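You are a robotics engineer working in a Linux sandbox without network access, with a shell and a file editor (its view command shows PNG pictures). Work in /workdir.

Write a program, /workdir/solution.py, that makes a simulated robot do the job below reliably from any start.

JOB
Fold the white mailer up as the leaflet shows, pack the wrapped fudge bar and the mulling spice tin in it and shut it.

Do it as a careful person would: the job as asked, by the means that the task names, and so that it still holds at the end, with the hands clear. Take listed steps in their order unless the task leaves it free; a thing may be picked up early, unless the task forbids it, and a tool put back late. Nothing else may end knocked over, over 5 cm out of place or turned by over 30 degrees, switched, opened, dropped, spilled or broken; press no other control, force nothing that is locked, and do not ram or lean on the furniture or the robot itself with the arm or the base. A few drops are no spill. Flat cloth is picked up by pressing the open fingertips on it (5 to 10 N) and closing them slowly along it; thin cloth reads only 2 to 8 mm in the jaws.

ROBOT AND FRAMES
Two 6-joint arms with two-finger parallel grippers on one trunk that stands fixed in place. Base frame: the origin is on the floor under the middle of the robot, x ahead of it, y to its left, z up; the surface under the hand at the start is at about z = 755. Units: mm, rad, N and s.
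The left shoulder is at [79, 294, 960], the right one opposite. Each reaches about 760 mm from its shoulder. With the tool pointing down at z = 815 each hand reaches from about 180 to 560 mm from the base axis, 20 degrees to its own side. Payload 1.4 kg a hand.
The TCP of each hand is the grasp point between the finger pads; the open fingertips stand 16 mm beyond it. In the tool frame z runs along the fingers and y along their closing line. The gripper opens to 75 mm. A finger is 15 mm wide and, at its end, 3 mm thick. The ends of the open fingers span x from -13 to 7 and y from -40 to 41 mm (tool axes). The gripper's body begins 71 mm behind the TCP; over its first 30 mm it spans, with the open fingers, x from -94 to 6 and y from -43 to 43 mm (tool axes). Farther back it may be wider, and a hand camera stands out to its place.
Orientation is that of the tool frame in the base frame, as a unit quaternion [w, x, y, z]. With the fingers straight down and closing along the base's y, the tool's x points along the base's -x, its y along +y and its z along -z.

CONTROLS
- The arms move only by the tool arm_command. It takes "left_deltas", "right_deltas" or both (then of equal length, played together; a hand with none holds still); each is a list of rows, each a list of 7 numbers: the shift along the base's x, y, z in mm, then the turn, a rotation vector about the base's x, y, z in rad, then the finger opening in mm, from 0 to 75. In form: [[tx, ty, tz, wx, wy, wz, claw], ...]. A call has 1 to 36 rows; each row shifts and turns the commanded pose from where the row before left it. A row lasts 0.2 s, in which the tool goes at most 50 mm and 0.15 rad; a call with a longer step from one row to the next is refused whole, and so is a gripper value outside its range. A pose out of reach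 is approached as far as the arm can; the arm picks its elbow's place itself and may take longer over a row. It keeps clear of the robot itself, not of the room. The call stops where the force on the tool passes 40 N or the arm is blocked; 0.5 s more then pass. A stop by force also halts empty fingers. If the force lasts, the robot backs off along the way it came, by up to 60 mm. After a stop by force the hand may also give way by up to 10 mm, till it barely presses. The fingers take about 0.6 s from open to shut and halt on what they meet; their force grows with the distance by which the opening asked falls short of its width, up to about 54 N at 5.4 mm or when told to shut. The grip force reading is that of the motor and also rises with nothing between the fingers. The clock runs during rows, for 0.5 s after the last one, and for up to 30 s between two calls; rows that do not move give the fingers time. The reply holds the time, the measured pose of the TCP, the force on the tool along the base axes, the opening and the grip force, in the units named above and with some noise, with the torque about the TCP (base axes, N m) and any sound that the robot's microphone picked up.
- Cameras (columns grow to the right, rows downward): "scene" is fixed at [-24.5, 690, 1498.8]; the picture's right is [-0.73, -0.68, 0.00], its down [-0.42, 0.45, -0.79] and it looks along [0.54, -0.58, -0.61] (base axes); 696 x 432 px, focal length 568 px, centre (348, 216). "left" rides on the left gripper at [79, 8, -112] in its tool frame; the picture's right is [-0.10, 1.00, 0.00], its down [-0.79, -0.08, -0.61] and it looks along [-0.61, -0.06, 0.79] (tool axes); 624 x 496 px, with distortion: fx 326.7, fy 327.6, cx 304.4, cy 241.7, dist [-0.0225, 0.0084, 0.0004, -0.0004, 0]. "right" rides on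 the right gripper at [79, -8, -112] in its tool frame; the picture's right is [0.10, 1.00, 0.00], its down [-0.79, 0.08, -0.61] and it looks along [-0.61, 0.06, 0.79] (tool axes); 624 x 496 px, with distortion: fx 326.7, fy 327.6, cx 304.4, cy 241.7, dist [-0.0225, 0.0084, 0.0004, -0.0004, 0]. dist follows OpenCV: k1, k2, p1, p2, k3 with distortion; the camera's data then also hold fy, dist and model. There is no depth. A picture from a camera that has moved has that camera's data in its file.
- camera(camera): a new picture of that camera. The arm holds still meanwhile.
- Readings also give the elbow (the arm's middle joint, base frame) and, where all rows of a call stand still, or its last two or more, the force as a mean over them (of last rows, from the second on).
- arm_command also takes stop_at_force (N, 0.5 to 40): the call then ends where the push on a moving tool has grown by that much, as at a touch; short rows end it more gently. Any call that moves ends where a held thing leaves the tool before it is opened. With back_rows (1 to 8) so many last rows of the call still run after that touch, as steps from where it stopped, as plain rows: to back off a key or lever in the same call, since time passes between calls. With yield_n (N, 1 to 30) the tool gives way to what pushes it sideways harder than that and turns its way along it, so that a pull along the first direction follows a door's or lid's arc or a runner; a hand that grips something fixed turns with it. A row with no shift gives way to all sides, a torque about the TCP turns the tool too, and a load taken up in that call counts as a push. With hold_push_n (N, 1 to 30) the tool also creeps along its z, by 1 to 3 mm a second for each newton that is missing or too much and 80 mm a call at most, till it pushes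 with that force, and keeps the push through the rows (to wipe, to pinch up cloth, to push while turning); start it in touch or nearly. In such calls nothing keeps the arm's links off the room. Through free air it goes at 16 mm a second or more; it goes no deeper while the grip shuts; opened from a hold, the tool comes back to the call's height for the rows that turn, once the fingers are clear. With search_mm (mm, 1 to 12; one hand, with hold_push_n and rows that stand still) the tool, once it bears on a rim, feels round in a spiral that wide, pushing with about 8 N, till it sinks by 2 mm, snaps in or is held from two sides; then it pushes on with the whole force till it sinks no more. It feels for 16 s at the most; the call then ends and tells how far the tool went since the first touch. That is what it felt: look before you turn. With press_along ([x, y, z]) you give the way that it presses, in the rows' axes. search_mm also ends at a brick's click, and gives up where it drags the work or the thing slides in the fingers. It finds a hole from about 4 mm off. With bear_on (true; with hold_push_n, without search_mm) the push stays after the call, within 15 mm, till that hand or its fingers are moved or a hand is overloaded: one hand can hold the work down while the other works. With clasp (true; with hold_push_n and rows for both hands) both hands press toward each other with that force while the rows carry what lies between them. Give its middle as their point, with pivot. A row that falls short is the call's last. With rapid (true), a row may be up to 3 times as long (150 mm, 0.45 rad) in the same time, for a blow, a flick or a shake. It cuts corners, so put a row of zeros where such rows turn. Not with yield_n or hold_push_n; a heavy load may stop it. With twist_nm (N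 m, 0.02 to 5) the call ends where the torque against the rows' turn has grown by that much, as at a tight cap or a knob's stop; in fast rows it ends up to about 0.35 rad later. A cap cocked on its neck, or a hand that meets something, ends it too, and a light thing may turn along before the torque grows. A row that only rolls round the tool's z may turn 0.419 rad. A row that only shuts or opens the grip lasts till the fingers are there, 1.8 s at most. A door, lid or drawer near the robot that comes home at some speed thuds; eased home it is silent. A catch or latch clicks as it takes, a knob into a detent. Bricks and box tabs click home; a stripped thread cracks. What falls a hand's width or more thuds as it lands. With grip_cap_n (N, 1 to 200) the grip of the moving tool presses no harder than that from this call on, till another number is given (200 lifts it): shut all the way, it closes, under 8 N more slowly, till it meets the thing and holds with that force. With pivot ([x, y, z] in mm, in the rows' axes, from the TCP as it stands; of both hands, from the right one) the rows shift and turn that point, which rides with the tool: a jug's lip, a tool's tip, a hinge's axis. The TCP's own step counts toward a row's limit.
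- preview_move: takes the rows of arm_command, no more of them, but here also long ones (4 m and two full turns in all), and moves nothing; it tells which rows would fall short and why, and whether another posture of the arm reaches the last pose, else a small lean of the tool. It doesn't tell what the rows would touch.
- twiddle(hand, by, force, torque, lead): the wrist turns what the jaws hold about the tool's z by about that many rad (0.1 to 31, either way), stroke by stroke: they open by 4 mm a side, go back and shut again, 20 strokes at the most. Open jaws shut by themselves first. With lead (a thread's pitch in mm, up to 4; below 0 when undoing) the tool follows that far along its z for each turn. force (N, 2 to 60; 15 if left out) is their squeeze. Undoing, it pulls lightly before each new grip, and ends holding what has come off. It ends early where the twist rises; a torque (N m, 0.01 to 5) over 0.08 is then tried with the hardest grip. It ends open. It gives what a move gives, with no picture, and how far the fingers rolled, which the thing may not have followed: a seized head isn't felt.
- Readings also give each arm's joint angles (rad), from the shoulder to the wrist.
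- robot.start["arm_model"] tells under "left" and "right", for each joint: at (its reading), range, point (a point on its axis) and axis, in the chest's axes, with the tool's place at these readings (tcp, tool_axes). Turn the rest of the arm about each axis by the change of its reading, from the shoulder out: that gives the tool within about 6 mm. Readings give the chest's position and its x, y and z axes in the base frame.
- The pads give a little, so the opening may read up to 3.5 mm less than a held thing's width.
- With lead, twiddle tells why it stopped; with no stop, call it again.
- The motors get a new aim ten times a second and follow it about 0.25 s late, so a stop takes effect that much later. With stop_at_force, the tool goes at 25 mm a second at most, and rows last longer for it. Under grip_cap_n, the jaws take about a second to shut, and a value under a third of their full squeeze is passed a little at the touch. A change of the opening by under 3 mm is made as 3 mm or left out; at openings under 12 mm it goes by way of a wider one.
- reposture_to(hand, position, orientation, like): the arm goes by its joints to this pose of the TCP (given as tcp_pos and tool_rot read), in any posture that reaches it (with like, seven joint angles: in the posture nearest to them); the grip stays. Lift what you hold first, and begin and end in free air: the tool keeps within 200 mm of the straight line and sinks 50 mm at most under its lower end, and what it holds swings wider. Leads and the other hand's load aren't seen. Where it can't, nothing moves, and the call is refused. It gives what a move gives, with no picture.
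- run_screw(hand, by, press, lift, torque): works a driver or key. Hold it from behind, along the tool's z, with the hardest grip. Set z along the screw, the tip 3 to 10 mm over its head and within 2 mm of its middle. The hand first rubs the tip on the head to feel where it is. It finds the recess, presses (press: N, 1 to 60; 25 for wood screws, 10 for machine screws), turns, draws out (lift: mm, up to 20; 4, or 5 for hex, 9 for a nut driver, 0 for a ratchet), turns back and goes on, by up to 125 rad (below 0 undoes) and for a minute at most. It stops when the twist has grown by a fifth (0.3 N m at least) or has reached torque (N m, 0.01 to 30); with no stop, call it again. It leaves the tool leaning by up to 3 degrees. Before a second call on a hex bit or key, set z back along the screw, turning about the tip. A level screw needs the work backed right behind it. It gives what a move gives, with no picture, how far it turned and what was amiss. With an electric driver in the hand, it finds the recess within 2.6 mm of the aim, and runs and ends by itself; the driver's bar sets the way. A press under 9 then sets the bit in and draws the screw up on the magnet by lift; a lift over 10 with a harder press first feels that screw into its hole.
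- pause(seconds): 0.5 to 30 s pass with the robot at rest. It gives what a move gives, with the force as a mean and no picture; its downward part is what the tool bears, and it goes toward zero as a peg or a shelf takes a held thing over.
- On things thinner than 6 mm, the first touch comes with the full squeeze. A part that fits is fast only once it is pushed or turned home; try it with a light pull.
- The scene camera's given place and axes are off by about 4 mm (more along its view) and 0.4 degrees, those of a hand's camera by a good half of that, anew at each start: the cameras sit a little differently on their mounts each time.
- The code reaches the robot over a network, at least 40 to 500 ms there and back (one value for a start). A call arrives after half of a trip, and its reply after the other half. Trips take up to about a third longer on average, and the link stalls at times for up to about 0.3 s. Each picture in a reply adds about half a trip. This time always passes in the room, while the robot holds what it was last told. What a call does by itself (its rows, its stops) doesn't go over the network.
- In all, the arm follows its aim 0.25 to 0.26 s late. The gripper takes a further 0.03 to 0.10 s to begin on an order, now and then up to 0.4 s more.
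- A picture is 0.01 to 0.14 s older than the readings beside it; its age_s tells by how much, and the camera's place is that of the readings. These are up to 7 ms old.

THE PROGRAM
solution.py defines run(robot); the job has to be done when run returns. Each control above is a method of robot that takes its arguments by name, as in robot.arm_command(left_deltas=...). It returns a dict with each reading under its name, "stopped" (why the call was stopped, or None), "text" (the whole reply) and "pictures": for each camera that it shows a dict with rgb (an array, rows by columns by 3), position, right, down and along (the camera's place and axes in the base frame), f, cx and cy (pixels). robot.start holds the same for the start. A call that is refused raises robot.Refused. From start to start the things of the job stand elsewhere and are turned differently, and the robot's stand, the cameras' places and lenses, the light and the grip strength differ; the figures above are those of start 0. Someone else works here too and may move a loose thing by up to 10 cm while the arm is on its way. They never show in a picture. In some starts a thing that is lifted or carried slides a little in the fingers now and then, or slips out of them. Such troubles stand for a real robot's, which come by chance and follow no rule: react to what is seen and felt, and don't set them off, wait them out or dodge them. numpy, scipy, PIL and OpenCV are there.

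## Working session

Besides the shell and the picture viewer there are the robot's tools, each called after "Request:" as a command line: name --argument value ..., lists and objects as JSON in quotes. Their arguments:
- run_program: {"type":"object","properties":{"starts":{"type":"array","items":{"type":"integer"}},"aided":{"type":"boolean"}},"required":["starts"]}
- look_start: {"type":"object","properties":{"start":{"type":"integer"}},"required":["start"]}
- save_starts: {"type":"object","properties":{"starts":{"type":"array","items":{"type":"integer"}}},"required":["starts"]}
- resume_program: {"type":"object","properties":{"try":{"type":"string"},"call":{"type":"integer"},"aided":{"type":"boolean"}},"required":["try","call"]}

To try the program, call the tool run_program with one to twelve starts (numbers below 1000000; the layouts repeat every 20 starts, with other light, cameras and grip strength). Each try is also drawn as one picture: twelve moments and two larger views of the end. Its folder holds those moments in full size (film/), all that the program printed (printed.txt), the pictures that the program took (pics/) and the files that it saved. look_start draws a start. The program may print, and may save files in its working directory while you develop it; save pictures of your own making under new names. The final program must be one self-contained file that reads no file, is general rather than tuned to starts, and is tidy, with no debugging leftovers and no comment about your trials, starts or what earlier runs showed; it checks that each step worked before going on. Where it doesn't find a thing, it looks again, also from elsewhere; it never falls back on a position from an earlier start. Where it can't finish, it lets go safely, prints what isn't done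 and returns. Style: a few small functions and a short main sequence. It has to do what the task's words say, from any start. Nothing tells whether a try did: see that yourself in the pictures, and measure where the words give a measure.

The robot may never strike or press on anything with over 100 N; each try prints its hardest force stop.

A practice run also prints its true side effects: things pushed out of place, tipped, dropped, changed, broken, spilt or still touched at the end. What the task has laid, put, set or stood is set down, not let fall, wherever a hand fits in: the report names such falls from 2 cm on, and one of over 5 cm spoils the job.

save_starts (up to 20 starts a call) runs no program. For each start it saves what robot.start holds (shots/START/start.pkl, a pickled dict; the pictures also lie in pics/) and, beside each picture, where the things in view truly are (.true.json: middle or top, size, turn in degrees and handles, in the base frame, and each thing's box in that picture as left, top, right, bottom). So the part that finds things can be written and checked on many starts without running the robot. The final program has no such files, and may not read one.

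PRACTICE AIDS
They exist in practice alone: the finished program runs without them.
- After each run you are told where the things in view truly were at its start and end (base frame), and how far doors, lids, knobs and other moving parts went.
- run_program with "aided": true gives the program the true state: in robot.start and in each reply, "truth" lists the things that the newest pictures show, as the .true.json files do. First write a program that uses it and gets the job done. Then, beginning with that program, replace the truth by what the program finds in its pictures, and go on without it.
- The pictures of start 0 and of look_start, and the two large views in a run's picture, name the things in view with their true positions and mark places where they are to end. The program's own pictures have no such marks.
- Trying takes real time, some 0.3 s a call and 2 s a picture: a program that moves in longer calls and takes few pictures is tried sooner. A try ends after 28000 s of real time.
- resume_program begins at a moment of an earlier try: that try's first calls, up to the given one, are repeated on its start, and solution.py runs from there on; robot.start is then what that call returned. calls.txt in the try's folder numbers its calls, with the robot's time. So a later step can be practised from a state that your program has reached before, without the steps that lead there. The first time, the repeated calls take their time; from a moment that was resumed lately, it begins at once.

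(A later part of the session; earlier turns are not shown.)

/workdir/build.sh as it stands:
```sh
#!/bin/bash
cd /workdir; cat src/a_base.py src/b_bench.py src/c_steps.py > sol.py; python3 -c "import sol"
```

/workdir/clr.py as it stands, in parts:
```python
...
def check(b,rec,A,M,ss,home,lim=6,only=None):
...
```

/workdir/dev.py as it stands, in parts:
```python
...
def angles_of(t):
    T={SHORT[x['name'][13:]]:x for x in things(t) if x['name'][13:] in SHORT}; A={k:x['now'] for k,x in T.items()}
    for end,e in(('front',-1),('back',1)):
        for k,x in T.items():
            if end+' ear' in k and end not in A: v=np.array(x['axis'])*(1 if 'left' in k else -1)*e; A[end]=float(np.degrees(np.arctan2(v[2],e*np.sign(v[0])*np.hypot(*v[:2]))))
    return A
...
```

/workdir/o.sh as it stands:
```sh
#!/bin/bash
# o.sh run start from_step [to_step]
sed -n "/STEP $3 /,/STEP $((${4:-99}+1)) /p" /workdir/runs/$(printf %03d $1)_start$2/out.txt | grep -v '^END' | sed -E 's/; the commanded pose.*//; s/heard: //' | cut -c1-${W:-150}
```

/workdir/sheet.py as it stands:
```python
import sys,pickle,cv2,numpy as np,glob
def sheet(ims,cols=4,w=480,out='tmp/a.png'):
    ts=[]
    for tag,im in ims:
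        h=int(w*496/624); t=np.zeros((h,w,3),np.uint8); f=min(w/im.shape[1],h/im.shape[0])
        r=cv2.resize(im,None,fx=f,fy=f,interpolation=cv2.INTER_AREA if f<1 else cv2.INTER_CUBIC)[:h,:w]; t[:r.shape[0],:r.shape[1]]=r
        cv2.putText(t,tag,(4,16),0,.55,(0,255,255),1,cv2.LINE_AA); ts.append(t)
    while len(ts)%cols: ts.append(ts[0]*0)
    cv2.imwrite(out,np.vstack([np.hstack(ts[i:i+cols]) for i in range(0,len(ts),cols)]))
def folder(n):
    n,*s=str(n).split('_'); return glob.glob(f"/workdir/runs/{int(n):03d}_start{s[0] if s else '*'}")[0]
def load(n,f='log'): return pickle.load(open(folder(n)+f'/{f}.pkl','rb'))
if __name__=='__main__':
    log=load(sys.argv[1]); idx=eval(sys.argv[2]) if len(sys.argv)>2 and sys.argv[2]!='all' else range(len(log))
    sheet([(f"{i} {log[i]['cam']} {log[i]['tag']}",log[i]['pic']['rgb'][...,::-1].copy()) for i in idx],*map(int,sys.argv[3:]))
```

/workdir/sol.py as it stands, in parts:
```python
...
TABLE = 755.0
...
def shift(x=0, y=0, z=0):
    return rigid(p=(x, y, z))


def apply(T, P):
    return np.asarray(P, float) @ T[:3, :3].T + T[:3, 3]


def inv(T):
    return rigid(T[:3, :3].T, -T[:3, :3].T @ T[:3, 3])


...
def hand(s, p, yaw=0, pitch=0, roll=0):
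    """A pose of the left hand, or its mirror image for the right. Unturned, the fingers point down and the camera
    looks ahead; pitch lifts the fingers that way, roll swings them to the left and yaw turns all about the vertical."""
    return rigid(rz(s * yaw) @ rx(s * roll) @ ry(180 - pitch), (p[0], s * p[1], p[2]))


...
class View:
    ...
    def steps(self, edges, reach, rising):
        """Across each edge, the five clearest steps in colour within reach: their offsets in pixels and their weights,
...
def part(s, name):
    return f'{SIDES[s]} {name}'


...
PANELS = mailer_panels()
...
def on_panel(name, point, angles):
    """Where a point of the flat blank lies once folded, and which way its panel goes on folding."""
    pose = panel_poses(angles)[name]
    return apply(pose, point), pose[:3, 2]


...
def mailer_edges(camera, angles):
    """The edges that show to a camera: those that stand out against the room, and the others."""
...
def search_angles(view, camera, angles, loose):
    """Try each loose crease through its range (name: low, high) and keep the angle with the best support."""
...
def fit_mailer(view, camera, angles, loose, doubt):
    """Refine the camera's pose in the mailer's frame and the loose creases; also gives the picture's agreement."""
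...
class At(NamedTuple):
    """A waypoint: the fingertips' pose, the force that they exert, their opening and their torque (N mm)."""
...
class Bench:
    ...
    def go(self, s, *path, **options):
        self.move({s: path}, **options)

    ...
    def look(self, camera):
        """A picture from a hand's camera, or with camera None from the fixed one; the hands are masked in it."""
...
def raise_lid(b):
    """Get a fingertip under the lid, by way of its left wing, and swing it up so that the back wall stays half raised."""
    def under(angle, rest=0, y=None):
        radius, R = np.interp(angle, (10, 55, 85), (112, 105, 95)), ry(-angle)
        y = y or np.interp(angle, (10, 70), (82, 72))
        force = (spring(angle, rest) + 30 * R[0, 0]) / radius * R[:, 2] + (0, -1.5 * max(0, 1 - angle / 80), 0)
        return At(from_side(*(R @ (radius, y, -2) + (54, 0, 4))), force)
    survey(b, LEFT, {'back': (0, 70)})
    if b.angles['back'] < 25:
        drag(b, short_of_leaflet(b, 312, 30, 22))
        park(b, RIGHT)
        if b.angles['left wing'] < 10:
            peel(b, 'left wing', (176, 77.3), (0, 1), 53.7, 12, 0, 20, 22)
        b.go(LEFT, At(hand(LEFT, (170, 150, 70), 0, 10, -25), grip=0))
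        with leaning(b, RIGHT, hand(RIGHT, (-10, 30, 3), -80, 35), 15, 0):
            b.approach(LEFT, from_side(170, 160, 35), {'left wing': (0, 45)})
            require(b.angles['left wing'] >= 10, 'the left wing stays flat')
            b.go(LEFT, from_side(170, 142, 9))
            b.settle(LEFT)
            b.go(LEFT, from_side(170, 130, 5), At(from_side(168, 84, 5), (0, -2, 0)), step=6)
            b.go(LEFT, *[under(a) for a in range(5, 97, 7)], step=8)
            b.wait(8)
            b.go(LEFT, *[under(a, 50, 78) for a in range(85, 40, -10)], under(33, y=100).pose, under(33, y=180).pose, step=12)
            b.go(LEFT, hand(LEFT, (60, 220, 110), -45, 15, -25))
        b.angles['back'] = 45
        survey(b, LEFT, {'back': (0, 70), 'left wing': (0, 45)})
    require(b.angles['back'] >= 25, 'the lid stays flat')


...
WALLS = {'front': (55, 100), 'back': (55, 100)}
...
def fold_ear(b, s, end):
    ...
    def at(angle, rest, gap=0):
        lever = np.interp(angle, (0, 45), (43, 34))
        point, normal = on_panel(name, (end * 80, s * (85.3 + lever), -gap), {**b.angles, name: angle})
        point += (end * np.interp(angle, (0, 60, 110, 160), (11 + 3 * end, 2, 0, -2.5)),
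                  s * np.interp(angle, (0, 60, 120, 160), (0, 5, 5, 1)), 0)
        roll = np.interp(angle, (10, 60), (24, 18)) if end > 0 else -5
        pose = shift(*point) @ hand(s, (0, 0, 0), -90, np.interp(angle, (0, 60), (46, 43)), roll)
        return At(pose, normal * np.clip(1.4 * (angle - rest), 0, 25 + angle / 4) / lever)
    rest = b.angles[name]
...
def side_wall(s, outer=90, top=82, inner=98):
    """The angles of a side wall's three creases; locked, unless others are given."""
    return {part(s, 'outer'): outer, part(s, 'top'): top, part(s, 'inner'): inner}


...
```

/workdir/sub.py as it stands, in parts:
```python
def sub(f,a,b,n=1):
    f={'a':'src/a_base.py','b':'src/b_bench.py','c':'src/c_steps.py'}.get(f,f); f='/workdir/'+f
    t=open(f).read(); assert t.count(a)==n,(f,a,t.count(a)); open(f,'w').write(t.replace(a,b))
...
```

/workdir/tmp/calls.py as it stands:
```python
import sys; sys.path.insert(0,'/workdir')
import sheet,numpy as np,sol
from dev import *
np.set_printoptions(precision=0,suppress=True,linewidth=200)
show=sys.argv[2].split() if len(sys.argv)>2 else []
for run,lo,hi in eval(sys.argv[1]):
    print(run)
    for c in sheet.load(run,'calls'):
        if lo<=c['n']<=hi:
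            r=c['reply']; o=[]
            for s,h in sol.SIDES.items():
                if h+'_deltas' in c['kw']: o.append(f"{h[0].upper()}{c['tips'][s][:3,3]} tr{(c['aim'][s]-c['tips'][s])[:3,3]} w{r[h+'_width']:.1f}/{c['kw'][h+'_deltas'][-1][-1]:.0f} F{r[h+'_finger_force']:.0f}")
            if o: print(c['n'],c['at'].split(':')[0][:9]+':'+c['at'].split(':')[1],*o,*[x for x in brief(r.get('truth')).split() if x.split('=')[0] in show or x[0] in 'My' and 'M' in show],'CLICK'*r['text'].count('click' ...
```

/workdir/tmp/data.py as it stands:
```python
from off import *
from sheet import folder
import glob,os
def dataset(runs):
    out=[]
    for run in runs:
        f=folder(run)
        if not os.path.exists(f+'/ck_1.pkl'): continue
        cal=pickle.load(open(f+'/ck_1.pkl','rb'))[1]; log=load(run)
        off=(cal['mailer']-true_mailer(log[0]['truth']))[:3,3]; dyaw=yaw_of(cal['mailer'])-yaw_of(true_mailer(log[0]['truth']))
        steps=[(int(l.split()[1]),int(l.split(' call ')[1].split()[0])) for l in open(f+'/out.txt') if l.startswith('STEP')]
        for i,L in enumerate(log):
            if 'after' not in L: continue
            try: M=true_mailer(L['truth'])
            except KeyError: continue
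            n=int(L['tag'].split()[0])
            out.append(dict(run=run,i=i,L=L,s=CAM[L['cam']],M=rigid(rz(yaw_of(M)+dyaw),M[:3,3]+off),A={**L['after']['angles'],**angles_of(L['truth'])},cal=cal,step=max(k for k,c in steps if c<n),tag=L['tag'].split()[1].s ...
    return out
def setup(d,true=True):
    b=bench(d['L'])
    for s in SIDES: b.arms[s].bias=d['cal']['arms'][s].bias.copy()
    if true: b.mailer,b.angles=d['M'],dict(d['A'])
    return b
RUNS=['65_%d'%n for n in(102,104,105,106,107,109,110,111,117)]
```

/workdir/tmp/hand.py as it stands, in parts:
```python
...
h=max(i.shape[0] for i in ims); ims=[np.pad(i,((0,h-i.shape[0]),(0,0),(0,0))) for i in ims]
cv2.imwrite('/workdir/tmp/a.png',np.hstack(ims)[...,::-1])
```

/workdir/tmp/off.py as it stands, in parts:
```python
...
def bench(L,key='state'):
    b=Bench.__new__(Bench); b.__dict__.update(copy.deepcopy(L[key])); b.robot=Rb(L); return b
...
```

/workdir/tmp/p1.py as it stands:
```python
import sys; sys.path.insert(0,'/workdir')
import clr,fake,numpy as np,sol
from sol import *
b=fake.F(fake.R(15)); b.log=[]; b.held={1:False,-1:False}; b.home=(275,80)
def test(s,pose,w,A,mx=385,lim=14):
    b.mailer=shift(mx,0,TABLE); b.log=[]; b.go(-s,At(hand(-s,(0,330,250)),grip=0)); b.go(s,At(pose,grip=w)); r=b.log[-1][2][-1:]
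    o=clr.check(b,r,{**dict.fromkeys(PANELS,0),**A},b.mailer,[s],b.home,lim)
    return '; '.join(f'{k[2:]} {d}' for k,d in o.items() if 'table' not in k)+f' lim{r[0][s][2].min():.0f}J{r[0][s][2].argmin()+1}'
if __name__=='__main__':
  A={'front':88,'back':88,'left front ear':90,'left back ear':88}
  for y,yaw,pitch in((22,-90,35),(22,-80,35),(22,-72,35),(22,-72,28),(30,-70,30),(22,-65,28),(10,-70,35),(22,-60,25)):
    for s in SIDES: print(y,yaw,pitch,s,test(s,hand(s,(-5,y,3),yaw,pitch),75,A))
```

```bash
cd /workdir; cat > tmp/p5.py <<'E'
import sys; sys.path.insert(0,'/workdir'); sys.path.insert(0,'/workdir/tmp')
from p1 import *
def test2(s,pose,A,lim=16):
    b.mailer=shift(385,0,TABLE); b.log=[]; b.go(-s,At(hand(-s,(0,330,250)),grip=0)); b.go(s,At(pose,grip=0)); r=b.log[-1][2][-1:]
    o=clr.check(b,r,{**dict.fromkeys(PANELS,0),**A},b.mailer,[s],b.home,lim)
    return '; '.join(f'{k[2:]} {d}' for k,d in o.items()).replace('left ','')+f' lim{r[0][s][2].min():.0f}J{r[0][s][2].argmin()+1}'
s=1;end=1;name='left back ear'
def at(angle,gap,pitch,roll,A,h=80,off=None):
    lever = np.interp(angle, (0, 45), (43, 34))
    point, normal = on_panel(name, (end * h, s * (85.3 + lever), -gap), {**A, name: angle})
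    point += (end * np.interp(angle, (0, 60, 110, 160), (off or 11 + 3 * end, 2, 0, -2.5)), s * np.interp(angle, (0, 60, 120, 160), (0, 5, 5, 1)), 0)
    return shift(*point) @ hand(s, (0, 0, 0), -90, pitch, roll)
if __name__=='__main__':
  for pitch0,roll0,h in((46,24,80),(56,24,80),(60,24,88),(60,15,88),(64,15,92),(64,5,92),(46,38,80),(54,34,84)):
    print(pitch0,roll0,h)
    for angle,gap in((-15,9),(0,0),(15,0),(30,0)):
        A={'front':88,'back':88,'left wing':2,name:angle}
        p=at(angle,gap,pitch0,roll0,A,h); print('   ',angle,p[:3,3].round(),test2(1,p,A))
  print('old')
  for angle in(30,45,60,90,120,149):
        A={'front':88,'back':88,'left wing':2,name:angle}
        p=at(angle,0,np.interp(angle, (0, 60), (46, 43)),np.interp(angle, (10, 60), (24, 18)),A); print('   ',angle,p[:3,3].round(),test2(1,p,A))
E
OMP_NUM_THREADS=1 python3 tmp/p5.py
```

```text
46 24 80
    -15 [ 90. 124.  27.] fin+1/back ear 11; fin+1/wing -7; fin-1/back ear 6; fin-1/wing -2; body/wing -4 lim43J6
    0 [ 70. 128.  27.] fin+1/back ear 6; fin+1/wing 1; fin-1/back ear 6; fin-1/wing 11; body/wing 5 lim43J6
    15 [ 57. 126.  28.] fin+1/back ear 5; fin+1/wing 12; fin-1/back ear 5; body/wing 7 lim43J3
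    30 [ 46. 121.  28.] fin+1/back ear 6; fin-1/back ear 5; body/wing 11 lim40J3
56 24 80
    -15 [ 90. 124.  27.] fin+1/back ear 11; fin+1/wing 7; fin-1/back ear 8; fin-1/wing 7; body/wing 12; cam/table 11 lim36J5
    0 [ 70. 128.  27.] fin+1/back ear 8; fin+1/wing 9; fin-1/back ear 8; fin-1/wing 15; cam/table 12 lim36J5
    15 [ 57. 126.  28.] fin+1/back ear 7; fin-1/back ear 7; cam/table 12 lim37J5
    30 [ 46. 121.  28.] fin+1/back ear 7; fin-1/back ear 7; cam/table 12 lim37J5
60 24 88
    -15 [ 90. 124.  35.] fin+1/back ear 15; fin+1/wing 11; fin-1/back ear 13; fin-1/wing 11; cam/table 8 lim31J5
    0 [ 71. 128.  35.] fin+1/back ear 12; fin+1/wing 12; fin-1/back ear 12; fin-1/wing 15; cam/table 9 lim31J5
    15 [ 57. 126.  36.] fin+1/back ear 11; fin-1/back ear 11; cam/table 9 lim32J5
    30 [ 46. 121.  36.] fin+1/back ear 11; fin-1/back ear 11; cam/table 10 lim32J5
60 15 88
    -15 [ 90. 124.  35.] fin+1/wing 12; fin-1/back ear 15; fin-1/wing 10; cam/table 7 lim30J5
    0 [ 71. 128.  35.] fin+1/back ear 13; fin+1/wing 13; fin-1/back ear 13; fin-1/wing 13; cam/table 8 lim30J5
    15 [ 57. 126.  36.] fin+1/back ear 12; fin+1/wing 9; fin-1/back ear 12; fin-1/wing 14; cam/table 9 lim30J5
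    30 [ 46. 121.  36.] fin+1/back ear 13; fin+1/wing 16; fin-1/back ear 12; cam/table 9 lim31J5
64 15 92
    -15 [ 91. 124.  39.] fin+1/wing 15; fin-1/wing 15; cam/table 0 lim26J5
    0 [ 71. 128.  39.] fin+1/back ear 15; fin-1/back ear 15; cam/table 1 lim26J5
    15 [ 57. 126.  40.] fin+1/back ear 14; fin+1/wing 13; fin-1/back ear 14; fin-1/wing 15; cam/table 1 lim26J5
    30 [ 46. 121.  40.] fin+1/back ear 14; fin-1/back ear 14; cam/table 2 lim26J5
64 5 92
    -15 [ 91. 124.  39.] cam/table 0 lim25J5
    0 [ 71. 128.  39.] cam/table 0 lim25J5
    15 [ 57. 126.  40.] fin+1/back ear 16; fin+1/wing 13; fin-1/back ear 16; fin-1/wing 13; cam/table 1 lim25J5
    30 [ 46. 121.  40.] fin+1/back ear 16; fin+1/wing 8; fin-1/back ear 16; fin-1/wing 14; cam/table 1 lim25J5
46 38 80
    -15 [ 90. 124.  27.] fin+1/back ear 3; fin+1/wing 1; fin-1/back ear 0; fin-1/wing 9; body/wing 2 lim39J3
    0 [ 70. 128.  27.] fin+1/back ear 5; fin-1/back ear 5; body/wing 15 lim34J3
    15 [ 57. 126.  28.] fin+1/back ear 4; fin-1/back ear 4 lim31J3
    30 [ 46. 121.  28.] fin+1/back ear 4; fin-1/back ear 4 lim29J3
54 34 84
    -15 [ 90. 124.  31.] fin+1/back ear 8; fin+1/wing 3; fin-1/back ear 6; fin-1/wing 9; body/wing 13 lim40J5
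    0 [ 71. 128.  31.] fin+1/back ear 9; fin-1/back ear 9 lim38J3
    15 [ 57. 126.  32.] fin+1/back ear 8; fin-1/back ear 8 lim35J3
    30 [ 46. 121.  32.] fin+1/back ear 8; fin-1/back ear 8 lim32J3
old
    30 [ 46. 121.  28.] fin+1/back ear 6; fin-1/back ear 5; body/wing 7 lim43J3
    45 [ 37. 114.  28.] fin+1/back ear 6; fin-1/back ear 6; body/wing 9 lim43J3
    60 [ 28. 109.  28.] fin+1/back ear 9; fin-1/back ear 9; body/wing 12 lim43J3
    90 [22. 92. 29.] fin+1/back ear 12; fin-1/back ear 12; body/wing 13 lim42J3
    120 [24. 75. 29.] fin+1/back ear 13; fin-1/back ear 12; body/wing 8 lim44J3
    149 [34. 59. 28.] fin+1/back ear 13; fin+1/wing 9; fin-1/back ear 13; body/lid 9; body/wing 0 lim48J3
```

```bash
cd /workdir; cat > tmp/p6.py <<'E'
from p5 import *
for roll in (20,23,26):
  print(roll)
  for angle,gap in((-15,9),(0,0),(15,0),(30,0),(45,0),(60,0),(90,0),(120,0),(149,0)):
        A={'front':88,'back':88,'left wing':2,name:angle}
        p=at(angle,gap,np.interp(angle, (10, 60), (58, 43)),roll,A,np.interp(angle,(10,60),(88,80)),9); print('   ',angle,p[:3,3].round(),test2(1,p,A,18))
E
cd tmp; OMP_NUM_THREADS=1 python3 p6.py; cd ..; python3 tmp/calls.py "[('67_120',176,186),('67_120',212,222)]" "M back LW LBE RBE RW lid"
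```

```text
20
    -15 [ 85. 124.  35.] fin+1/back ear 12; fin+1/wing 7; fin-1/back ear 10; fin-1/wing 7; cam/table 13 lim33J5
    0 [ 66. 128.  35.] fin+1/back ear 13; fin+1/wing 10; fin-1/back ear 13; fin-1/wing 14; cam/table 14 lim33J5
    15 [ 54. 126.  35.] fin+1/back ear 12; fin+1/wing 16; fin-1/back ear 12; cam/table 18 lim35J5
    30 [ 43. 121.  33.] fin+1/back ear 9; fin-1/back ear 9; body/wing 15 lim41J5
    45 [ 36. 114.  31.] fin+1/back ear 9; fin-1/back ear 8; body/wing 11 lim42J3
    60 [ 28. 109.  28.] fin+1/back ear 9; fin-1/back ear 9; body/wing 13 lim41J3
    90 [22. 92. 29.] fin+1/back ear 12; fin-1/back ear 12; body/wing 15 lim40J3
    120 [24. 75. 29.] fin+1/back ear 14; fin-1/back ear 13; body/wing 10 lim42J3
    149 [34. 59. 28.] fin+1/back 16; fin+1/back ear 14; fin+1/wing 12; fin-1/back ear 13; body/lid 12; body/wing 1 lim46J3
23
    -15 [ 85. 124.  35.] fin+1/back ear 11; fin+1/wing 7; fin-1/back ear 10; fin-1/wing 7; cam/table 14 lim34J5
    0 [ 66. 128.  35.] fin+1/back ear 13; fin+1/wing 11; fin-1/back ear 13; fin-1/wing 15; cam/table 14 lim34J5
    15 [ 54. 126.  35.] fin+1/back ear 11; fin-1/back ear 11; cam/table 18 lim36J5
    30 [ 43. 121.  33.] fin+1/back ear 9; fin-1/back ear 9; body/wing 17 lim40J3
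    45 [ 36. 114.  31.] fin+1/back ear 8; fin-1/back ear 7; body/wing 15 lim39J3
    60 [ 28. 109.  28.] fin+1/back ear 8; fin-1/back ear 8; body/wing 17 lim38J3
    90 [22. 92. 29.] fin+1/back ear 13; fin-1/back ear 13; body/wing 17 lim37J3
    120 [24. 75. 29.] fin+1/back ear 14; fin-1/back ear 13; body/front ear 17; body/wing 13 lim39J3
    149 [34. 59. 28.] fin+1/back 17; fin+1/back ear 15; fin+1/wing 15; fin-1/back ear 13; body/lid 15; body/wing 4 lim43J3
26
    -15 [ 85. 124.  35.] fin+1/back ear 10; fin+1/wing 7; fin-1/back ear 9; fin-1/wing 7; cam/table 14 lim34J5
    0 [ 66. 128.  35.] fin+1/back ear 13; fin+1/wing 14; fin-1/back ear 13; fin-1/wing 17; cam/table 15 lim34J5
    15 [ 54. 126.  35.] fin+1/back ear 11; fin-1/back ear 11 lim36J5
    30 [ 43. 121.  33.] fin+1/back ear 9; fin-1/back ear 9 lim38J3
    45 [ 36. 114.  31.] fin+1/back ear 8; fin-1/back ear 7 lim36J3
    60 [ 28. 109.  28.] fin+1/back ear 8; fin-1/back ear 8 lim35J3
    90 [22. 92. 29.] fin+1/back ear 13; fin-1/back ear 13; body/front ear 18 lim35J3
    120 [24. 75. 29.] fin+1/back ear 15; fin-1/back ear 14; body/front ear 14; body/wing 15 lim37J3
    149 [34. 59. 28.] fin+1/back 18; fin+1/back ear 15; fin-1/back ear 14; body/wing 7 lim41J3
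67_120
177 fold_ear:1040 L[ 93. 126.  27.] tr[-3. -1. -1.] w0.0/0 F40 M389,0,0 y0 back=77 LBE=-12 LW=-4 RBE=-13  
178 fold_ear:1041 L[ 94. 124.  28.] tr[-4.  1. -2.] w0.0/0 F41 M389,0,0 y0 back=77 LBE=-12 LW=-4 RBE=-13  
179 fold_ear:1041 L[ 93. 124.  27.] tr[-3.  0. -2.] w0.0/0 F41 M389,0,0 y0 back=77 LBE=-11 LW=-3 RBE=-13  
180 fold_ear:1043 L[ 54. 124.  30.] tr[-9. -5. -1.] w0.0/0 F40 M389,0,1 y0 back=96 LBE=24 LW=-8 lid=-1 RBE=-13 RW=-1  
181 fold_ear:1043 L[37. 98. 32.] tr[-14.  -7.  -2.] w0.0/0 F41 M389,-1,2 y-1 back=92 LBE=84 LW=-3 lid=-1 RBE=-13 RW=-1  
182 fold_ear:1043 L[43. 55. 32.] tr[-7.  4. -3.] w0.0/0 F40 M389,-1,0 y-1 back=72 LBE=149 LW=-3 lid=-1 RBE=-13  
184 fold_ear:1045 L[23. 96. 28.] tr[1. 2. 2.] w0.0/0 F41 M389,-1,0 y-1 back=72 LBE=95 LW=-3 lid=-1 RBE=-13  
185 fold_ear:1046 L[ 26. 165.  56.] tr[-1.  3. -1.] w0.0/0 F41 M389,-1,0 y-1 back=72 LBE=89 LW=-3 RBE=-13  
186 fold_ears:1060 L[ -9. 213. 205.] tr[-1.  2. -0.] w74.9/75 F0 M389,-1,0 y-1 back=72 LBE=89 LW=-3 lid=-1 RBE=-13 RW=-1  
67_120
213 fold_ear:1040 R[ 101. -137.   18.] tr[-5. 12.  2.] w0.0/0 F42 M391,-2,1 y0 back=70 LBE=89 RBE=-22 RW=-1  
214 fold_ear:1041 R[ 102. -134.   20.] tr[-7. 10.  0.] w0.0/0 F41 M391,-2,1 y0 back=74 LBE=89 lid=-1 RBE=-26 RW=-1  
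215 fold_ear:1041 R[ 102. -134.   19.] tr[-7. 10.  1.] w0.0/0 F41 M391,-2,1 y0 back=74 LBE=89 lid=-1 RBE=-26 RW=-1  
216 fold_ear:1043 R[  50. -133.   26.] tr[ 2. 14.  6.] w0.0/0 F42 M392,1,0 y2 back=88 LBE=89 lid=-1 RBE=27 RW=-1  
217 fold_ear:1043 R[ 25. -85.  35.] tr[ 6. -7.  2.] w0.0/0 F42 M392,1,1 y2 back=83 LBE=89 lid=-1 RBE=102 RW=-1  
218 fold_ear:1043 R[ 43. -54.  34.] tr[-0. -5. -1.] w0.0/0 F41 M392,1,1 y2 back=72 LBE=89 lid=-1 RBE=147 RW=-1  
220 fold_ear:1045 R[ 28. -95.  33.] tr[ 5. -3.  4.] w0.0/0 F42 M391,0,1 y1 back=72 LBE=89 lid=-1 RBE=89 RW=-1  
221 fold_ear:1046 R[  30. -168.   58.] tr[3. 0. 4.] w0.0/0 F42 M391,0,1 y1 back=72 LBE=89 RBE=88 RW=-1  
222 fold_ears:1060 R[ -11. -214.  202.] tr[ 1. -1.  3.] w74.9/75 F0 M391,0,1 y1 back=72 LBE=89 LW=-3 lid=-1 RBE=88 RW=-1  
```

```bash
cd /workdir; cat tmp/e12.py; cat sub.py; python3 - <<'E'
from sub import *
sub('c','''        point, normal = on_panel(name, (end * 80, s * (85.3 + lever), -gap), {**b.angles, name: angle})
        point += (end * np.interp(angle, (0, 60, 110, 160), (11 + 3 * end, 2, 0, -2.5)),
                  s * np.interp(angle, (0, 60, 120, 160), (0, 5, 5, 1)), 0)
        roll = np.interp(angle, (10, 60), (24, 18)) if end > 0 else -5
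        pose = shift(*point) @ hand(s, (0, 0, 0), -90, np.interp(angle, (0, 60), (46, 43)), roll)
''','''        height, pitch = np.interp(angle, (10, 60), (84 + 4 * end, 80)), np.interp(angle, (10, 60), (52 + 6 * end, 43))
        point, normal = on_panel(name, (end * height, s * (85.3 + lever), -gap), {**b.angles, name: angle})
        point += (end * np.interp(angle, (0, 60, 110, 160), (9, 2, 0, -2.5)),
                  s * np.interp(angle, (0, 60, 120, 160), (0, 5, 5, 1)), 0)
        pose = shift(*point) @ hand(s, (0, 0, 0), -90, pitch, 10 + 15 * end)
''')
E
./build.sh
```

```text
from data import *
import sol,sys,time
from dev import ab
from multiprocessing import Pool
R66=['66_%d'%n for n in(105,113,120,121,123,128,132,134,135,136,138,139)]
FIT=[]; fit=sol.fit_mailer
def fit2(*a,**k): r=fit(*a,**k); FIT.append(r[2]); return r
sol.fit_mailer=fit2
def one(d):
    out=[]
    for extra in EXTRA:
        b=bench(d['L']); del FIT[:]; loose={**d['L']['loose'],**extra}
        try: b.sight(d['s'],loose)
        except Stuck: pass
        e=inv(d['M'])@b.mailer
        out.append((max(FIT),e[0,3],e[1,3],yaw_of(e),b.arms[d['s']].bias[2],' '.join(f"{ab(k)}{b.angles[k]:.0f}/{d['A'][k]:.0f}" for k in loose if abs(b.angles[k]-d['A'][k])>4)))
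    return out
if __name__=='__main__':
    D=[d for d in dataset(R66) if eval(sys.argv[1])]; EXTRA=eval(sys.argv[2]); t=time.time()
    with Pool(2) as p: O=p.map(one,D)
    if len(sys.argv)>3:
      for d,o in zip(D,O):
        if eval(sys.argv[3]): print(d['run'],d['i'],d['tag'],*['| %.2f %.0f,%.0f,%.0f h%.0f %s'%x for x in o])
    for k in range(len(EXTRA)):
        a=np.array([o[k][:4] for o in O]); print(k,len(a),'agree min %.2f med %.2f'%(a[:,0].min(),np.median(a[:,0])),'rms',np.sqrt((a[:,1:]**2).mean(0)).round(1).tolist(),'t%.0f'%(time.time()-t))
def sub(f,a,b,n=1):
    f={'a':'src/a_base.py','b':'src/b_bench.py','c':'src/c_steps.py'}.get(f,f); f='/workdir/'+f
    t=open(f).read(); assert t.count(a)==n,(f,a,t.count(a)); open(f,'w').write(t.replace(a,b))
def between(f,a,b,new):
    """Replace from the start of a up to (not including) b."""
    f={'a':'src/a_base.py','b':'src/b_bench.py','c':'src/c_steps.py'}.get(f,f); f='/workdir/'+f
    t=open(f).read(); assert t.count(a)==1,(a,t.count(a)); i=t.index(a); j=t.index(b,i+1) if b else len(t); open(f,'w').write(t[:i]+new+t[j:])
```

```bash
cd /workdir; cat tmp/data.py; cat dev.py | head -60
```

```text
from off import *
from sheet import folder
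import glob,os
def dataset(runs):
    out=[]
    for run in runs:
        f=folder(run)
        if not os.path.exists(f+'/ck_1.pkl'): continue
        cal=pickle.load(open(f+'/ck_1.pkl','rb'))[1]; log=load(run)
        off=(cal['mailer']-true_mailer(log[0]['truth']))[:3,3]; dyaw=yaw_of(cal['mailer'])-yaw_of(true_mailer(log[0]['truth']))
        steps=[(int(l.split()[1]),int(l.split(' call ')[1].split()[0])) for l in open(f+'/out.txt') if l.startswith('STEP')]
        for i,L in enumerate(log):
            if 'after' not in L: continue
            try: M=true_mailer(L['truth'])
            except KeyError: continue
            n=int(L['tag'].split()[0])
            out.append(dict(run=run,i=i,L=L,s=CAM[L['cam']],M=rigid(rz(yaw_of(M)+dyaw),M[:3,3]+off),A={**L['after']['angles'],**angles_of(L['truth'])},cal=cal,step=max(k for k,c in steps if c<n),tag=L['tag'].split()[1].split(':')[0]))
    return out
def setup(d,true=True):
    b=bench(d['L'])
    for s in SIDES: b.arms[s].bias=d['cal']['arms'][s].bias.copy()
    if true: b.mailer,b.angles=d['M'],dict(d['A'])
    return b
RUNS=['65_%d'%n for n in(102,104,105,106,107,109,110,111,117)]
"""Development helpers (not part of the final program)."""
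import pickle, os, glob, copy, traceback
import numpy as np
np.set_printoptions(precision=1,suppress=True,linewidth=200)
SHORT={'front wall':'front','back wall':'back','tuck flap':'flap','lid':'lid'}
for s in('left','right'):
    SHORT.update({f'{s} front ear':f'{s} front ear',f'{s} back ear':f'{s} back ear',f'{s} lid wing':f'{s} wing',f'{s} outer wall':f'{s} outer',f'{s} wall top':f'{s} top',f'{s} inner wall':f'{s} inner'})
def things(t): return t['things'] if isinstance(t,dict) else (t or [])
def angles_of(t):
    T={SHORT[x['name'][13:]]:x for x in things(t) if x['name'][13:] in SHORT}; A={k:x['now'] for k,x in T.items()}
    for end,e in(('front',-1),('back',1)):
        for k,x in T.items():
            if end+' ear' in k and end not in A: v=np.array(x['axis'])*(1 if 'left' in k else -1)*e; A[end]=float(np.degrees(np.arctan2(v[2],e*np.sign(v[0])*np.hypot(*v[:2]))))
    return A
def ab(n): return ''.join(w[0] for w in n.split()).upper() if ' ' in n else n
def brief(t):
    m=[x for x in things(t) if x['name']=='white mailer']
    return (f"M{m[0]['centre'][0]:.0f},{m[0]['centre'][1]:.0f},{m[0]['centre'][2]-756:.0f} y{m[0]['yaw']+90:.0f} t{m[0]['tilt']} " if m else '')+' '.join(f'{ab(k)}={v:.0f}' for k,v in sorted(angles_of(t).items()) if abs(v)>.5)
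class Spy:
    """Wraps the robot: counts calls, keeps pictures and truth."""
    def __init__(s,robot,n=0): s._r=robot; s.start=robot.start; s.Refused=robot.Refused; s.n=n; s.log=[]; s.last=robot.start; s.tag=''; s.truth=robot.start.get('truth'); s.bench=None
    def __getattr__(s,name):
        def f(**kw):
            r=getattr(s._r,name)(**kw); s.n+=1
            if r.get('truth'): s.truth=r['truth']
            if name=='camera':
                b=s.bench
                s.log.append(dict(tag=f'{s.n} {s.tag}',cam=kw['camera'],pic=r['pictures'][kw['camera']],truth=r.get('truth'),state=None if b is None else state(b)))
            else:
                s.last=r
                if r.get('stopped'): print('  STOP',s.n,r['stopped'])
                for l in r['text'].split('\n'):
                    if name!='preview_move' and any(w in l.lower() for w in('sound','click','short','thud','reach')): print('  TEXT',s.n,l[:40],l[-130:] if len(l)>40 else '')
            return r
        return f
def state(b): return copy.deepcopy({k:(v if k!='arms' else {h:a.__dict__ for h,a in v.items()}) for k,v in b.__dict__.items() if k!='robot'})
def restore(C,st,robot=None):
    b=C.Bench.__new__(C.Bench); b.__dict__.update(copy.deepcopy(st)); b.robot=robot; arms={}
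    for h,d in b.arms.items():
        a=C.Arm.__new__(C.Arm); a.__dict__.update(d); arms[h]=a
        a.__dict__.setdefault('unsure',False)
        if a.push.ndim==1: a.push=np.array([a.push,np.zeros(3)])
    b.arms=arms; return b
def mark(b,name):
    pickle.dump((b.robot.n,state(b)),open(f'ck_{name}.pkl','wb')); print('MARK',name,'call',b.robot.n,'t',b.robot.last['time_s'])
def resume(C,robot,run,name):
    n,st=pickle.load(open(glob.glob(f'/workdir/runs/{run:03d}_*/ck_{name}.pkl')[0],'rb'))
    spy=Spy(robot,n); b=restore(C,st,spy); spy.bench=b; return b
def fresh(C,robot):
    spy=Spy(robot); b=C.Bench(spy); spy.bench=b; return b
def finish(b): pickle.dump(b.robot.log,open('log.pkl','wb'))
def snap(b,cam,tag):
    b.robot.tag=tag; v=b.look(cam); b.robot.tag=''; return v
def say(b,tag,*sides):
    print(b.robot.n,tag,*[f"{h[0]} tip{b.tip(h)[:3,3]} aim{b.aim(h)[:3,3]} F{b.arms[h].force} w{b.arms[h].width:.0f}" for h in sides],'|',brief(b.robot.truth))
def guarded(f,b):
    import sys
    out=sys.stdout; sys.stdout=open('out.txt','w',buffering=1)
    try: f(b)
    except Exception: traceback.print_exc(file=sys.stdout)
```

```bash
cd /workdir/tmp; cat > e14.py <<'E'
from data import *
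import sol,sys,time
from multiprocessing import Pool
R66=['66_%d'%n for n in(105,120,121,123,128,132,134,139)]; R67=['67_%d'%n for n in(105,113,120,135,138,139,134,132,102)]
D=[d for d in dataset(R66+R67) if d['tag']=='lock_side' and any('outer' in k for k in d['L']['loose'])]
def counts(view,camera,angles):
    edges=apply(inv(camera),np.vstack(mailer_edges(camera,angles)))
    offset, weight, in_view = view.steps(edges, 4, 0.7)
    near = np.abs(offset) < np.clip(200 / edges[:, :1, 2], 1.3, 3.5)
    return np.sum(np.any(near & (weight > 0.15), 1)), in_view.sum()
def one(d):
    b=bench(d['L']); s=d['s']; view=b.look(s); guess=inv(b.mailer)@view.pose; name=part(s,'outer'); loose={**WALLS,name:(0,92)}; o=[]
    for shape in (side_wall(s), side_wall(s, 51, 45, 66), side_wall(s, 0, 0, 0)):
        A={**b.angles,**shape}; f=[fit_mailer(view,guess,A,loose,1)]
        f.append(fit_mailer(view,f[0][0],search_angles(view,f[0][0],A,loose),loose,1))
        c=[(*counts(view,x[0],x[1]),x[1][name]) for x in f]; o.append(max(c,key=lambda c:c[0]-0.5*c[1]))
    T=angles_of(d['L']['truth'])
    return f"{d['run']}#{d['i']} {'LR'[s<0]} "+'/'.join(f"{T[part(s,k)]:.0f}" if part(s,k) in T else '?' for k in('outer','top','inner'))+' '+' | '.join(f'{a}/{n} {a-.5*n:.0f} o{x:.0f}' for a,n,x in o)
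if __name__=='__main__':
  with Pool(2) as p: print('\n'.join(p.map(one,D)))
E
OMP_NUM_THREADS=1 python3 e14.py
```

```text
66_105#41 L 0/?/? 625/826 212 o-1 | 580/781 190 o0 | 597/746 224 o1
66_105#42 L ?/?/? 480/579 190 o91 | 555/745 182 o-4 | 547/697 198 o1
66_105#43 L ?/84/95 563/678 224 o91 | 576/770 191 o89 | 477/688 133 o66
66_105#45 R ?/?/? 373/524 111 o90 | 397/694 50 o-3 | 449/642 128 o1
66_105#46 R ?/?/? 379/541 108 o90 | 406/708 52 o-3 | 438/645 116 o1
66_105#48 R ?/?/? 347/506 94 o90 | 325/545 52 o51 | 413/632 97 o1
66_105#49 R ?/?/95 433/607 130 o90 | 437/694 90 o89 | 312/628 -2 o-0
66_120#48 L 0/?/? 642/790 247 o-2 | 599/745 226 o-1 | 603/694 256 o-0
66_120#49 L 0/?/? 586/757 208 o-1 | 577/732 211 o-3 | 577/680 237 o1
66_120#50 L ?/82/98 537/667 204 o91 | 556/762 175 o89 | 459/671 124 o67
66_120#52 R ?/?/? 378/490 133 o90 | 409/636 91 o-0 | 466/634 149 o1
66_120#53 R ?/?/97 515/605 212 o90 | 533/702 182 o89 | 388/631 72 o-0
66_120#55 R ?/82/97 398/477 160 o88 | 443/583 152 o89 | 343/508 89 o66
66_120#57 R ?/86/93 397/449 172 o88 | 434/553 158 o89 | 400/679 60 o53
66_120#58 R ?/86/93 408/459 178 o90 | 365/495 118 o51 | 426/680 86 o52
66_121#43 L ?/?/? 599/792 203 o-2 | 570/729 206 o0 | 594/694 247 o-0
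66_121#44 L ?/?/? 495/590 200 o90 | 545/711 190 o-3 | 551/659 222 o0
66_121#45 L ?/84/95 517/678 178 o91 | 547/775 160 o90 | 423/640 103 o68
66_121#47 R ?/?/? 403/511 148 o90 | 427/640 107 o-3 | 475/602 174 o1
66_121#48 R ?/?/97 486/619 176 o90 | 493/711 138 o89 | 449/810 44 o53
66_123#43 L ?/?/? 463/634 146 o89 | 506/697 158 o0 | 571/702 220 o0
66_123#44 L ?/?/? 448/602 147 o90 | 504/710 149 o-3 | 528/668 194 o0
66_123#45 L ?/85/95 510/692 164 o91 | 555/791 160 o90 | 441/718 82 o-0
66_123#47 R ?/?/? 371/510 116 o90 | 406/636 88 o0 | 473/632 157 o1
66_123#48 R ?/?/96 453/598 154 o90 | 445/688 101 o89 | 324/617 16 o0
66_128#51 L 0/?/? 561/799 162 o-2 | 547/744 175 o53 | 572/725 210 o0
66_128#52 L ?/?/? 555/760 175 o-0 | 522/727 158 o-4 | 550/688 206 o1
66_128#53 L ?/83/96 523/668 189 o91 | 550/763 168 o89 | 434/697 86 o0
66_128#55 R ?/?/? 415/508 161 o90 | 463/663 132 o-1 | 487/639 168 o-1
66_128#56 R ?/?/98 510/622 199 o90 | 528/714 171 o89 | 368/650 43 o-0
66_132#45 L 0/?/? 420/619 110 o92 | 486/744 114 o-1 | 512/716 154 o1
66_132#46 L ?/?/? 386/565 104 o91 | 464/734 97 o-3 | 490/690 145 o2
66_132#47 L ?/83/96 511/665 178 o90 | 528/758 149 o89 | 417/697 68 o0
66_132#49 R ?/?/? 380/488 136 o91 | 488/662 157 o-4 | 480/624 168 o1
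66_132#50 R ?/?/96 500/602 199 o90 | 504/700 154 o89 | 299/619 -10 o0
66_134#43 L ?/?/? 461/633 144 o90 | 532/737 164 o-1 | 532/708 178 o1
66_134#44 L ?/?/? 443/594 146 o90 | 506/716 148 o-4 | 518/662 187 o1
66_134#45 L ?/82/97 491/674 154 o91 | 496/765 114 o89 | 414/696 66 o0
66_134#47 R ?/?/? 454/514 197 o91 | 491/668 157 o-0 | 529/640 209 o1
66_134#48 R ?/?/97 515/626 202 o90 | 520/720 160 o89 | 395/639 76 o-0
66_139#56 L 0/?/? 651/792 255 o-1 | 558/720 198 o0 | 604/711 248 o-0
66_139#57 L 0/?/? 490/583 198 o90 | 535/679 196 o-0 | 560/672 224 o-1
66_139#58 L 90/82/98 542/677 204 o90 | 559/782 168 o90 | 430/705 78 o-0
66_139#60 R 0/?/? 450/523 188 o90 | 505/677 166 o-1 | 499/629 184 o-1
66_139#61 R ?/81/98 521/642 200 o90 | 533/735 166 o89 | 406/656 78 o-0
67_105#40 L ?/?/? 464/673 128 o91 | 470/721 110 o0 | 526/715 168 o1
67_105#41 L ?/?/? 470/644 148 o91 | 497/715 140 o-4 | 507/678 168 o1
67_105#43 L ?/?/? 450/613 144 o90 | 450/669 116 o1 | 490/663 158 o1
67_105#44 L ?/82/98 484/679 144 o90 | 500/775 112 o88 | 389/665 56 o67
67_105#46 R ?/?/? 339/489 94 o91 | 399/654 72 o-4 | 412/615 104 o1
67_113#44 L 0/?/? 634/802 233 o-1 | 579/727 216 o0 | 611/719 252 o1
67_113#45 L ?/?/? 484/568 200 o90 | 535/706 182 o-3 | 551/655 224 o1
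67_113#46 L ?/81/98 520/672 184 o90 | 534/766 151 o89 | 417/698 68 o0
67_113#48 R ?/?/? 344/487 100 o89 | 376/654 49 o-3 | 426/618 117 o1
67_120#38 L 0/?/? 628/794 231 o-1 | 587/743 216 o0 | 599/686 256 o0
67_120#39 L 0/?/? 470/565 188 o92 | 516/695 168 o1 | 554/677 216 o1
67_120#40 L ?/83/96 550/666 217 o90 | 556/757 178 o89 | 457/695 110 o0
67_120#42 R ?/?/? 408/531 142 o89 | 439/627 126 o-0 | 491/618 182 o1
67_120#43 R ?/?/96 499/617 190 o90 | 522/709 168 o89 | 414/635 96 o65
67_135#51 L 0/?/? 607/806 204 o-1 | 586/762 205 o-3 | 597/705 244 o0
67_135#52 L ?/?/? 457/556 179 o92 | 560/731 194 o-4 | 560/685 218 o1
67_135#53 L ?/82/97 547/676 209 o91 | 550/769 166 o89 | 424/654 97 o67
67_135#55 R ?/?/? 396/518 137 o90 | 441/643 120 o-3 | 473/605 170 o1
67_135#56 R ?/?/97 480/600 180 o90 | 463/699 114 o88 | 453/817 44 o53
67_138#47 L ?/?/? 480/624 168 o91 | 562/741 192 o-0 | 605/714 248 o1
67_138#48 L ?/?/? 450/557 172 o91 | 456/616 148 o51 | 567/691 222 o1
67_138#49 L ?/82/98 545/659 216 o91 | 557/754 180 o89 | 408/692 62 o-0
67_138#51 R ?/?/? 380/497 132 o90 | 409/630 94 o0 | 477/629 162 o1
67_139#44 L 0/?/? 608/812 202 o-2 | 578/735 210 o0 | 618/731 252 o1
67_139#45 L ?/?/? 461/573 174 o91 | 487/662 156 o1 | 544/675 206 o1
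67_139#46 L ?/81/98 511/654 184 o91 | 527/753 150 o89 | 439/697 90 o-0
67_139#48 R ?/?/? 432/521 172 o91 | 501/676 163 o-0 | 515/652 189 o1
67_134#43 L ?/?/? 478/643 156 o90 | 501/695 154 o-1 | 576/689 232 o1
67_134#44 L ?/?/? 466/608 162 o90 | 519/717 160 o-5 | 532/661 202 o1
67_134#45 L ?/85/94 507/673 170 o90 | 529/766 146 o89 | 411/698 62 o0
67_134#47 R ?/?/? 404/491 158 o90 | 438/633 122 o-1 | 499/626 186 o2
67_132#44 L 0/?/? 459/660 129 o91 | 453/697 104 o-1 | 510/686 167 o1
67_132#45 L ?/?/? 420/583 128 o90 | 448/696 100 o-4 | 478/655 150 o0
67_132#46 L ?/83/96 504/666 171 o90 | 505/758 126 o88 | 430/678 91 o66
67_132#48 R ?/?/? 408/499 158 o91 | 466/655 138 o-1 | 495/627 182 o1
67_102#39 L ?/?/? 532/739 162 o56 | 541/728 177 o-0 | 583/701 232 o0
67_102#40 L ?/?/? 474/604 172 o90 | 537/707 184 o-4 | 561/666 228 o0
67_102#41 L ?/83/96 571/669 236 o90 | 593/761 212 o89 | 436/698 87 o-0
67_102#43 R ?/?/? 352/522 91 o89 | 368/614 61 o-0 | 432/600 132 o1
67_102#44 R ?/?/97 479/603 178 o89 | 518/701 168 o89 | 382/571 96 o68
```

```bash
cd /workdir; for d in runs/06[567]_*; do echo -n "${d:5} "; awk '/^STEP/{st=$2} /click/{n=gsub(/click/,"click"); printf "[%s:%s x%d]", st,$2,n} /^Trouble/{if(st==8||st==9)printf "T"}' $d/out.txt; echo; done | sed 's/start//' | paste - - ; ./o.sh 66 120 9 10 | cut -c1-200; python3 tmp/calls.py "[('66_120',338,356)]" "M RO RT RI back front"
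```

```text
065_102 [8:270 x2][9:297 x2]	065_104 TTT
065_105 [8:258 x2][9:284 x2]	065_106 [8:258 x2][9:283 x2]
065_107 [8:268 x2]T[9:316 x2]	065_109 [8:262 x2]T[9:308 x2]
065_110 [8:269 x2]T[9:316 x2]	065_111 TTT
065_113 	065_117 [8:263 x2][9:289 x2]
066_105 [8:261 x2]T[9:315 x2]	066_113 
066_120 [8:302 x2][9:327 x2]TT	066_121 [8:264 x2][9:294 x2]
066_123 [8:262 x2][9:294 x2]	066_128 [8:320 x2][9:348 x2]
066_132 [8:285 x2][9:313 x2]	066_134 [8:276 x2][9:303 x2]
066_135 	066_136 
066_138 	066_139 [8:339 x2][9:371 x2]
067_102 [8:259 x2][9:286 x2]	067_105 T[8:296 x2]
067_113 [8:289 x2]	067_120 [8:267 x2][9:295 x2]
067_132 [8:296 x2]	067_134 [8:294 x2]
067_135 [8:334 x2][9:359 x2]	067_136 
067_138 [8:308 x2]	067_139 [8:297 x2]
STEP 9 lock the right side wall call 307 t667 real1354
 #51 309 lock_side:1123 L 0.80 0.80 M386,4,1 d2,-1 err-0,3,1 h-0 front=87/88 back=87/88
 #52 315 lock_side:1125 R 0.74 0.74 M381,-5,-0 d-4,-5 err-4,-2,-0 h6 front=85/88 back=86/88 RO=1
  TEXT 327 seat_tabs:1113 click, click
 #53 330 lock_side:1132 R 0.58 0.58 0.58 M380,-3,-1 d-1,2 err-3,-1,0 h5 front=86/89 back=88/89 RO=51 RI=65/97
Trouble: the right side wall does not lock
 #54 336 lock_side:1123 L 0.62 0.62 0.62 M382,0,-0 d2,4 err-1,3,1 h-0 front=88/89 back=88/89 RO!51/90 RI!65/97
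 #55 344 lock_side:1125 R 0.55 0.60 0.60 M384,-5,1 d-1,-5 err-5,-0,1 h5 front=86/89 back=88/89 RO=53 RI!65/97
  STOP 360 seat_tabs:1109 stopped in row 2 (right hand): the force on the tool passed its limit at 40 N (the reading
Trouble: stopped in row 2 (right hand): the force on the tool passed its limit at 40 N (the readings are from after the stop)
 #56 368 lock_side:1123 L 0.70 0.69 M386,-5,-0 d2,1 err-1,2,1 h-0 front=88/89 back=89/89 RO!51/90 RT!45/86
 #57 376 lock_side:1125 R 0.62 0.65 M373,-4,0 d-12,-4 err-6,-2,0 h4 front=90/90 back=88/90 RO=52 RT!45/86 RI!66/93
 #58 397 lock_side:1132 R 0.94 M374,-7,-1 d1,-3 err-3,-1,0 h4 front=89/89 back=88/90 RO=88 RT!45/86 RI=97/93
STEP 10 pack the fudge bar call 399 t867 real1803
 #59 401 pack:1277 L 0.80 0.80 M377,-4,-1 d2,3 err-1,3,0 h0
 #60 403 look_inside:1150 L 0.66 0.67 M376,-6,-1 d-1,-2 err-2,1,0 h-1
 #60 403 look_inside:1151 fudge bar None true [578. 449. 764.] y-136.0 t0
 #61 406 look_on_table:1162 fudge bar [570. 458. 757.] y44 true [578. 449. 764.] y-136.0 t0
 #62 410 pick:1206 fudge bar [572. 456. 760.] y-136 true [578. 449. 764.] y-136.0 t0
 #63 414 pick:1206 fudge bar [570. 459. 759.] y44 true [578. 449. 764.] y-136.0 t0
 #64 420 carry_in:1264 L 0.57 0.56 0.56 M378,-5,-0 d2,0 err0,2,1 h-4
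 #64 420 hold_on_item:1252 fudge bar None true [377.  23. 835.] y179.0 t1
 #65 429 look_inside:1150 L 0.66 0.66 M377,-4,-0 d-1,1 err-2,2,1 h-2
 #65 429 look_inside:1151 fudge bar [378.  30. 761.] y1 true [381.  26. 767.] y-180.0 t0
STEP 11 pack the spice tin call 430 t920 real1880
66_120
338 holding_f:830 L[-54.  40.  47.] tr[-1.  1. -2.] w2.4/0 F54 M383,-3,1 y-1 back=89 front=89 RI=97 RT=82  
339 holding_f:833 L[-57.  41.  47.] tr[ 1.  0. -2.] w2.4/0 F54 M383,-3,1 y-1 back=89 front=89 RI=97 RT=82  
340 holding_f:834 L[-52.  38.  48.] tr[-4.  3. -2.] w2.4/0 F54 M390,-5,3 y0 back=89 front=89 RI=97 RT=82  
341 holding_f:834 L[-52.  40.  47.] tr[-3.  1. -2.] w2.4/0 F54 M389,-5,3 y0 back=89 front=89 RI=97 RT=82  
342 holding_f:835 L[-53.  41.  45.] tr[-3. -0.  0.] w2.4/0 F54 M389,-5,2 y0 back=89 front=89 RI=97 RT=82  
343 lock_side:1125 R[  -8. -213.  203.] tr[-2. -2.  2.] w74.9/75 F0 M389,-5,2 y0 back=89 front=89 RI=97 RT=82  
345 roll_side:1097 R[   0. -139.   57.] tr[-0. -1.  1.] w74.9/75 F0 M389,-5,2 y0 back=91 front=89 RI=97 RO=90 RT=82  
346 roll_side:1098 R[ -3. -91.  23.] tr[3. 9. 6.] w43.0/43 F0 M389,-5,2 y0 back=91 front=89 RI=97 RO=90 RT=82  
347 seat_tabs:1107 R[  0. -84.  34.] tr[-0.  0.  2.] w22.1/22 F0 M389,-5,2 y0 back=91 front=89 RI=97 RO=90 RT=82  
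348 seat_tabs:1109 R[  1. -86.  37.] tr[-1.  0.  6.] w8.9/0 F54 M389,-5,2 y0 back=91 front=89 RI=98 RO=90 RT=83  
349 seat_tabs:1112 R[  1. -86.  36.] tr[-1.  0.  4.] w9.6/0 F9 M389,-4,2 y0 back=91 front=89 RI=98 RO=90 RT=83  
350 seat_tabs:1113 R[ -3. -86.  18.] tr[3. 0. 8.] w9.6/0 F5 M389,-5,0 y0 back=90 front=88 RI=96 RO=90 RT=84  
351 seat_tabs:1109 R[  2. -86.  38.] tr[-2.  1.  5.] w8.9/0 F54 M389,-5,2 y0 back=91 front=89 RI=96 RO=90 RT=85  
352 seat_tabs:1112 R[  2. -86.  37.] tr[-2.  1.  3.] w9.6/0 F9 M389,-5,2 y0 back=91 front=89 RI=96 RO=90 RT=85  
353 seat_tabs:1113 R[ -3. -87.  16.] tr[ 3.  1. 10.] w9.6/0 F9 M389,-5,0 y0 back=90 front=88 RI=95 RO=90 RT=86  
354 seat_tabs:1109 R[ -0. -87.  37.] tr[0. 1. 6.] w8.9/0 F54 M388,-6,3 y0 back=92 front=89 RI=95 RO=90 RT=85  
355 seat_tabs:1112 R[ -0. -87.  37.] tr[0. 1. 3.] w9.6/0 F6 M388,-6,3 y0 back=92 front=89 RI=95 RO=90 RT=85  
356 seat_tabs:1113 R[ -2. -86.  21.] tr[2. 1. 5.] w9.6/0 F7 M388,-6,0 y0 back=89 front=88 RI=94 RO=90 RT=86  
```

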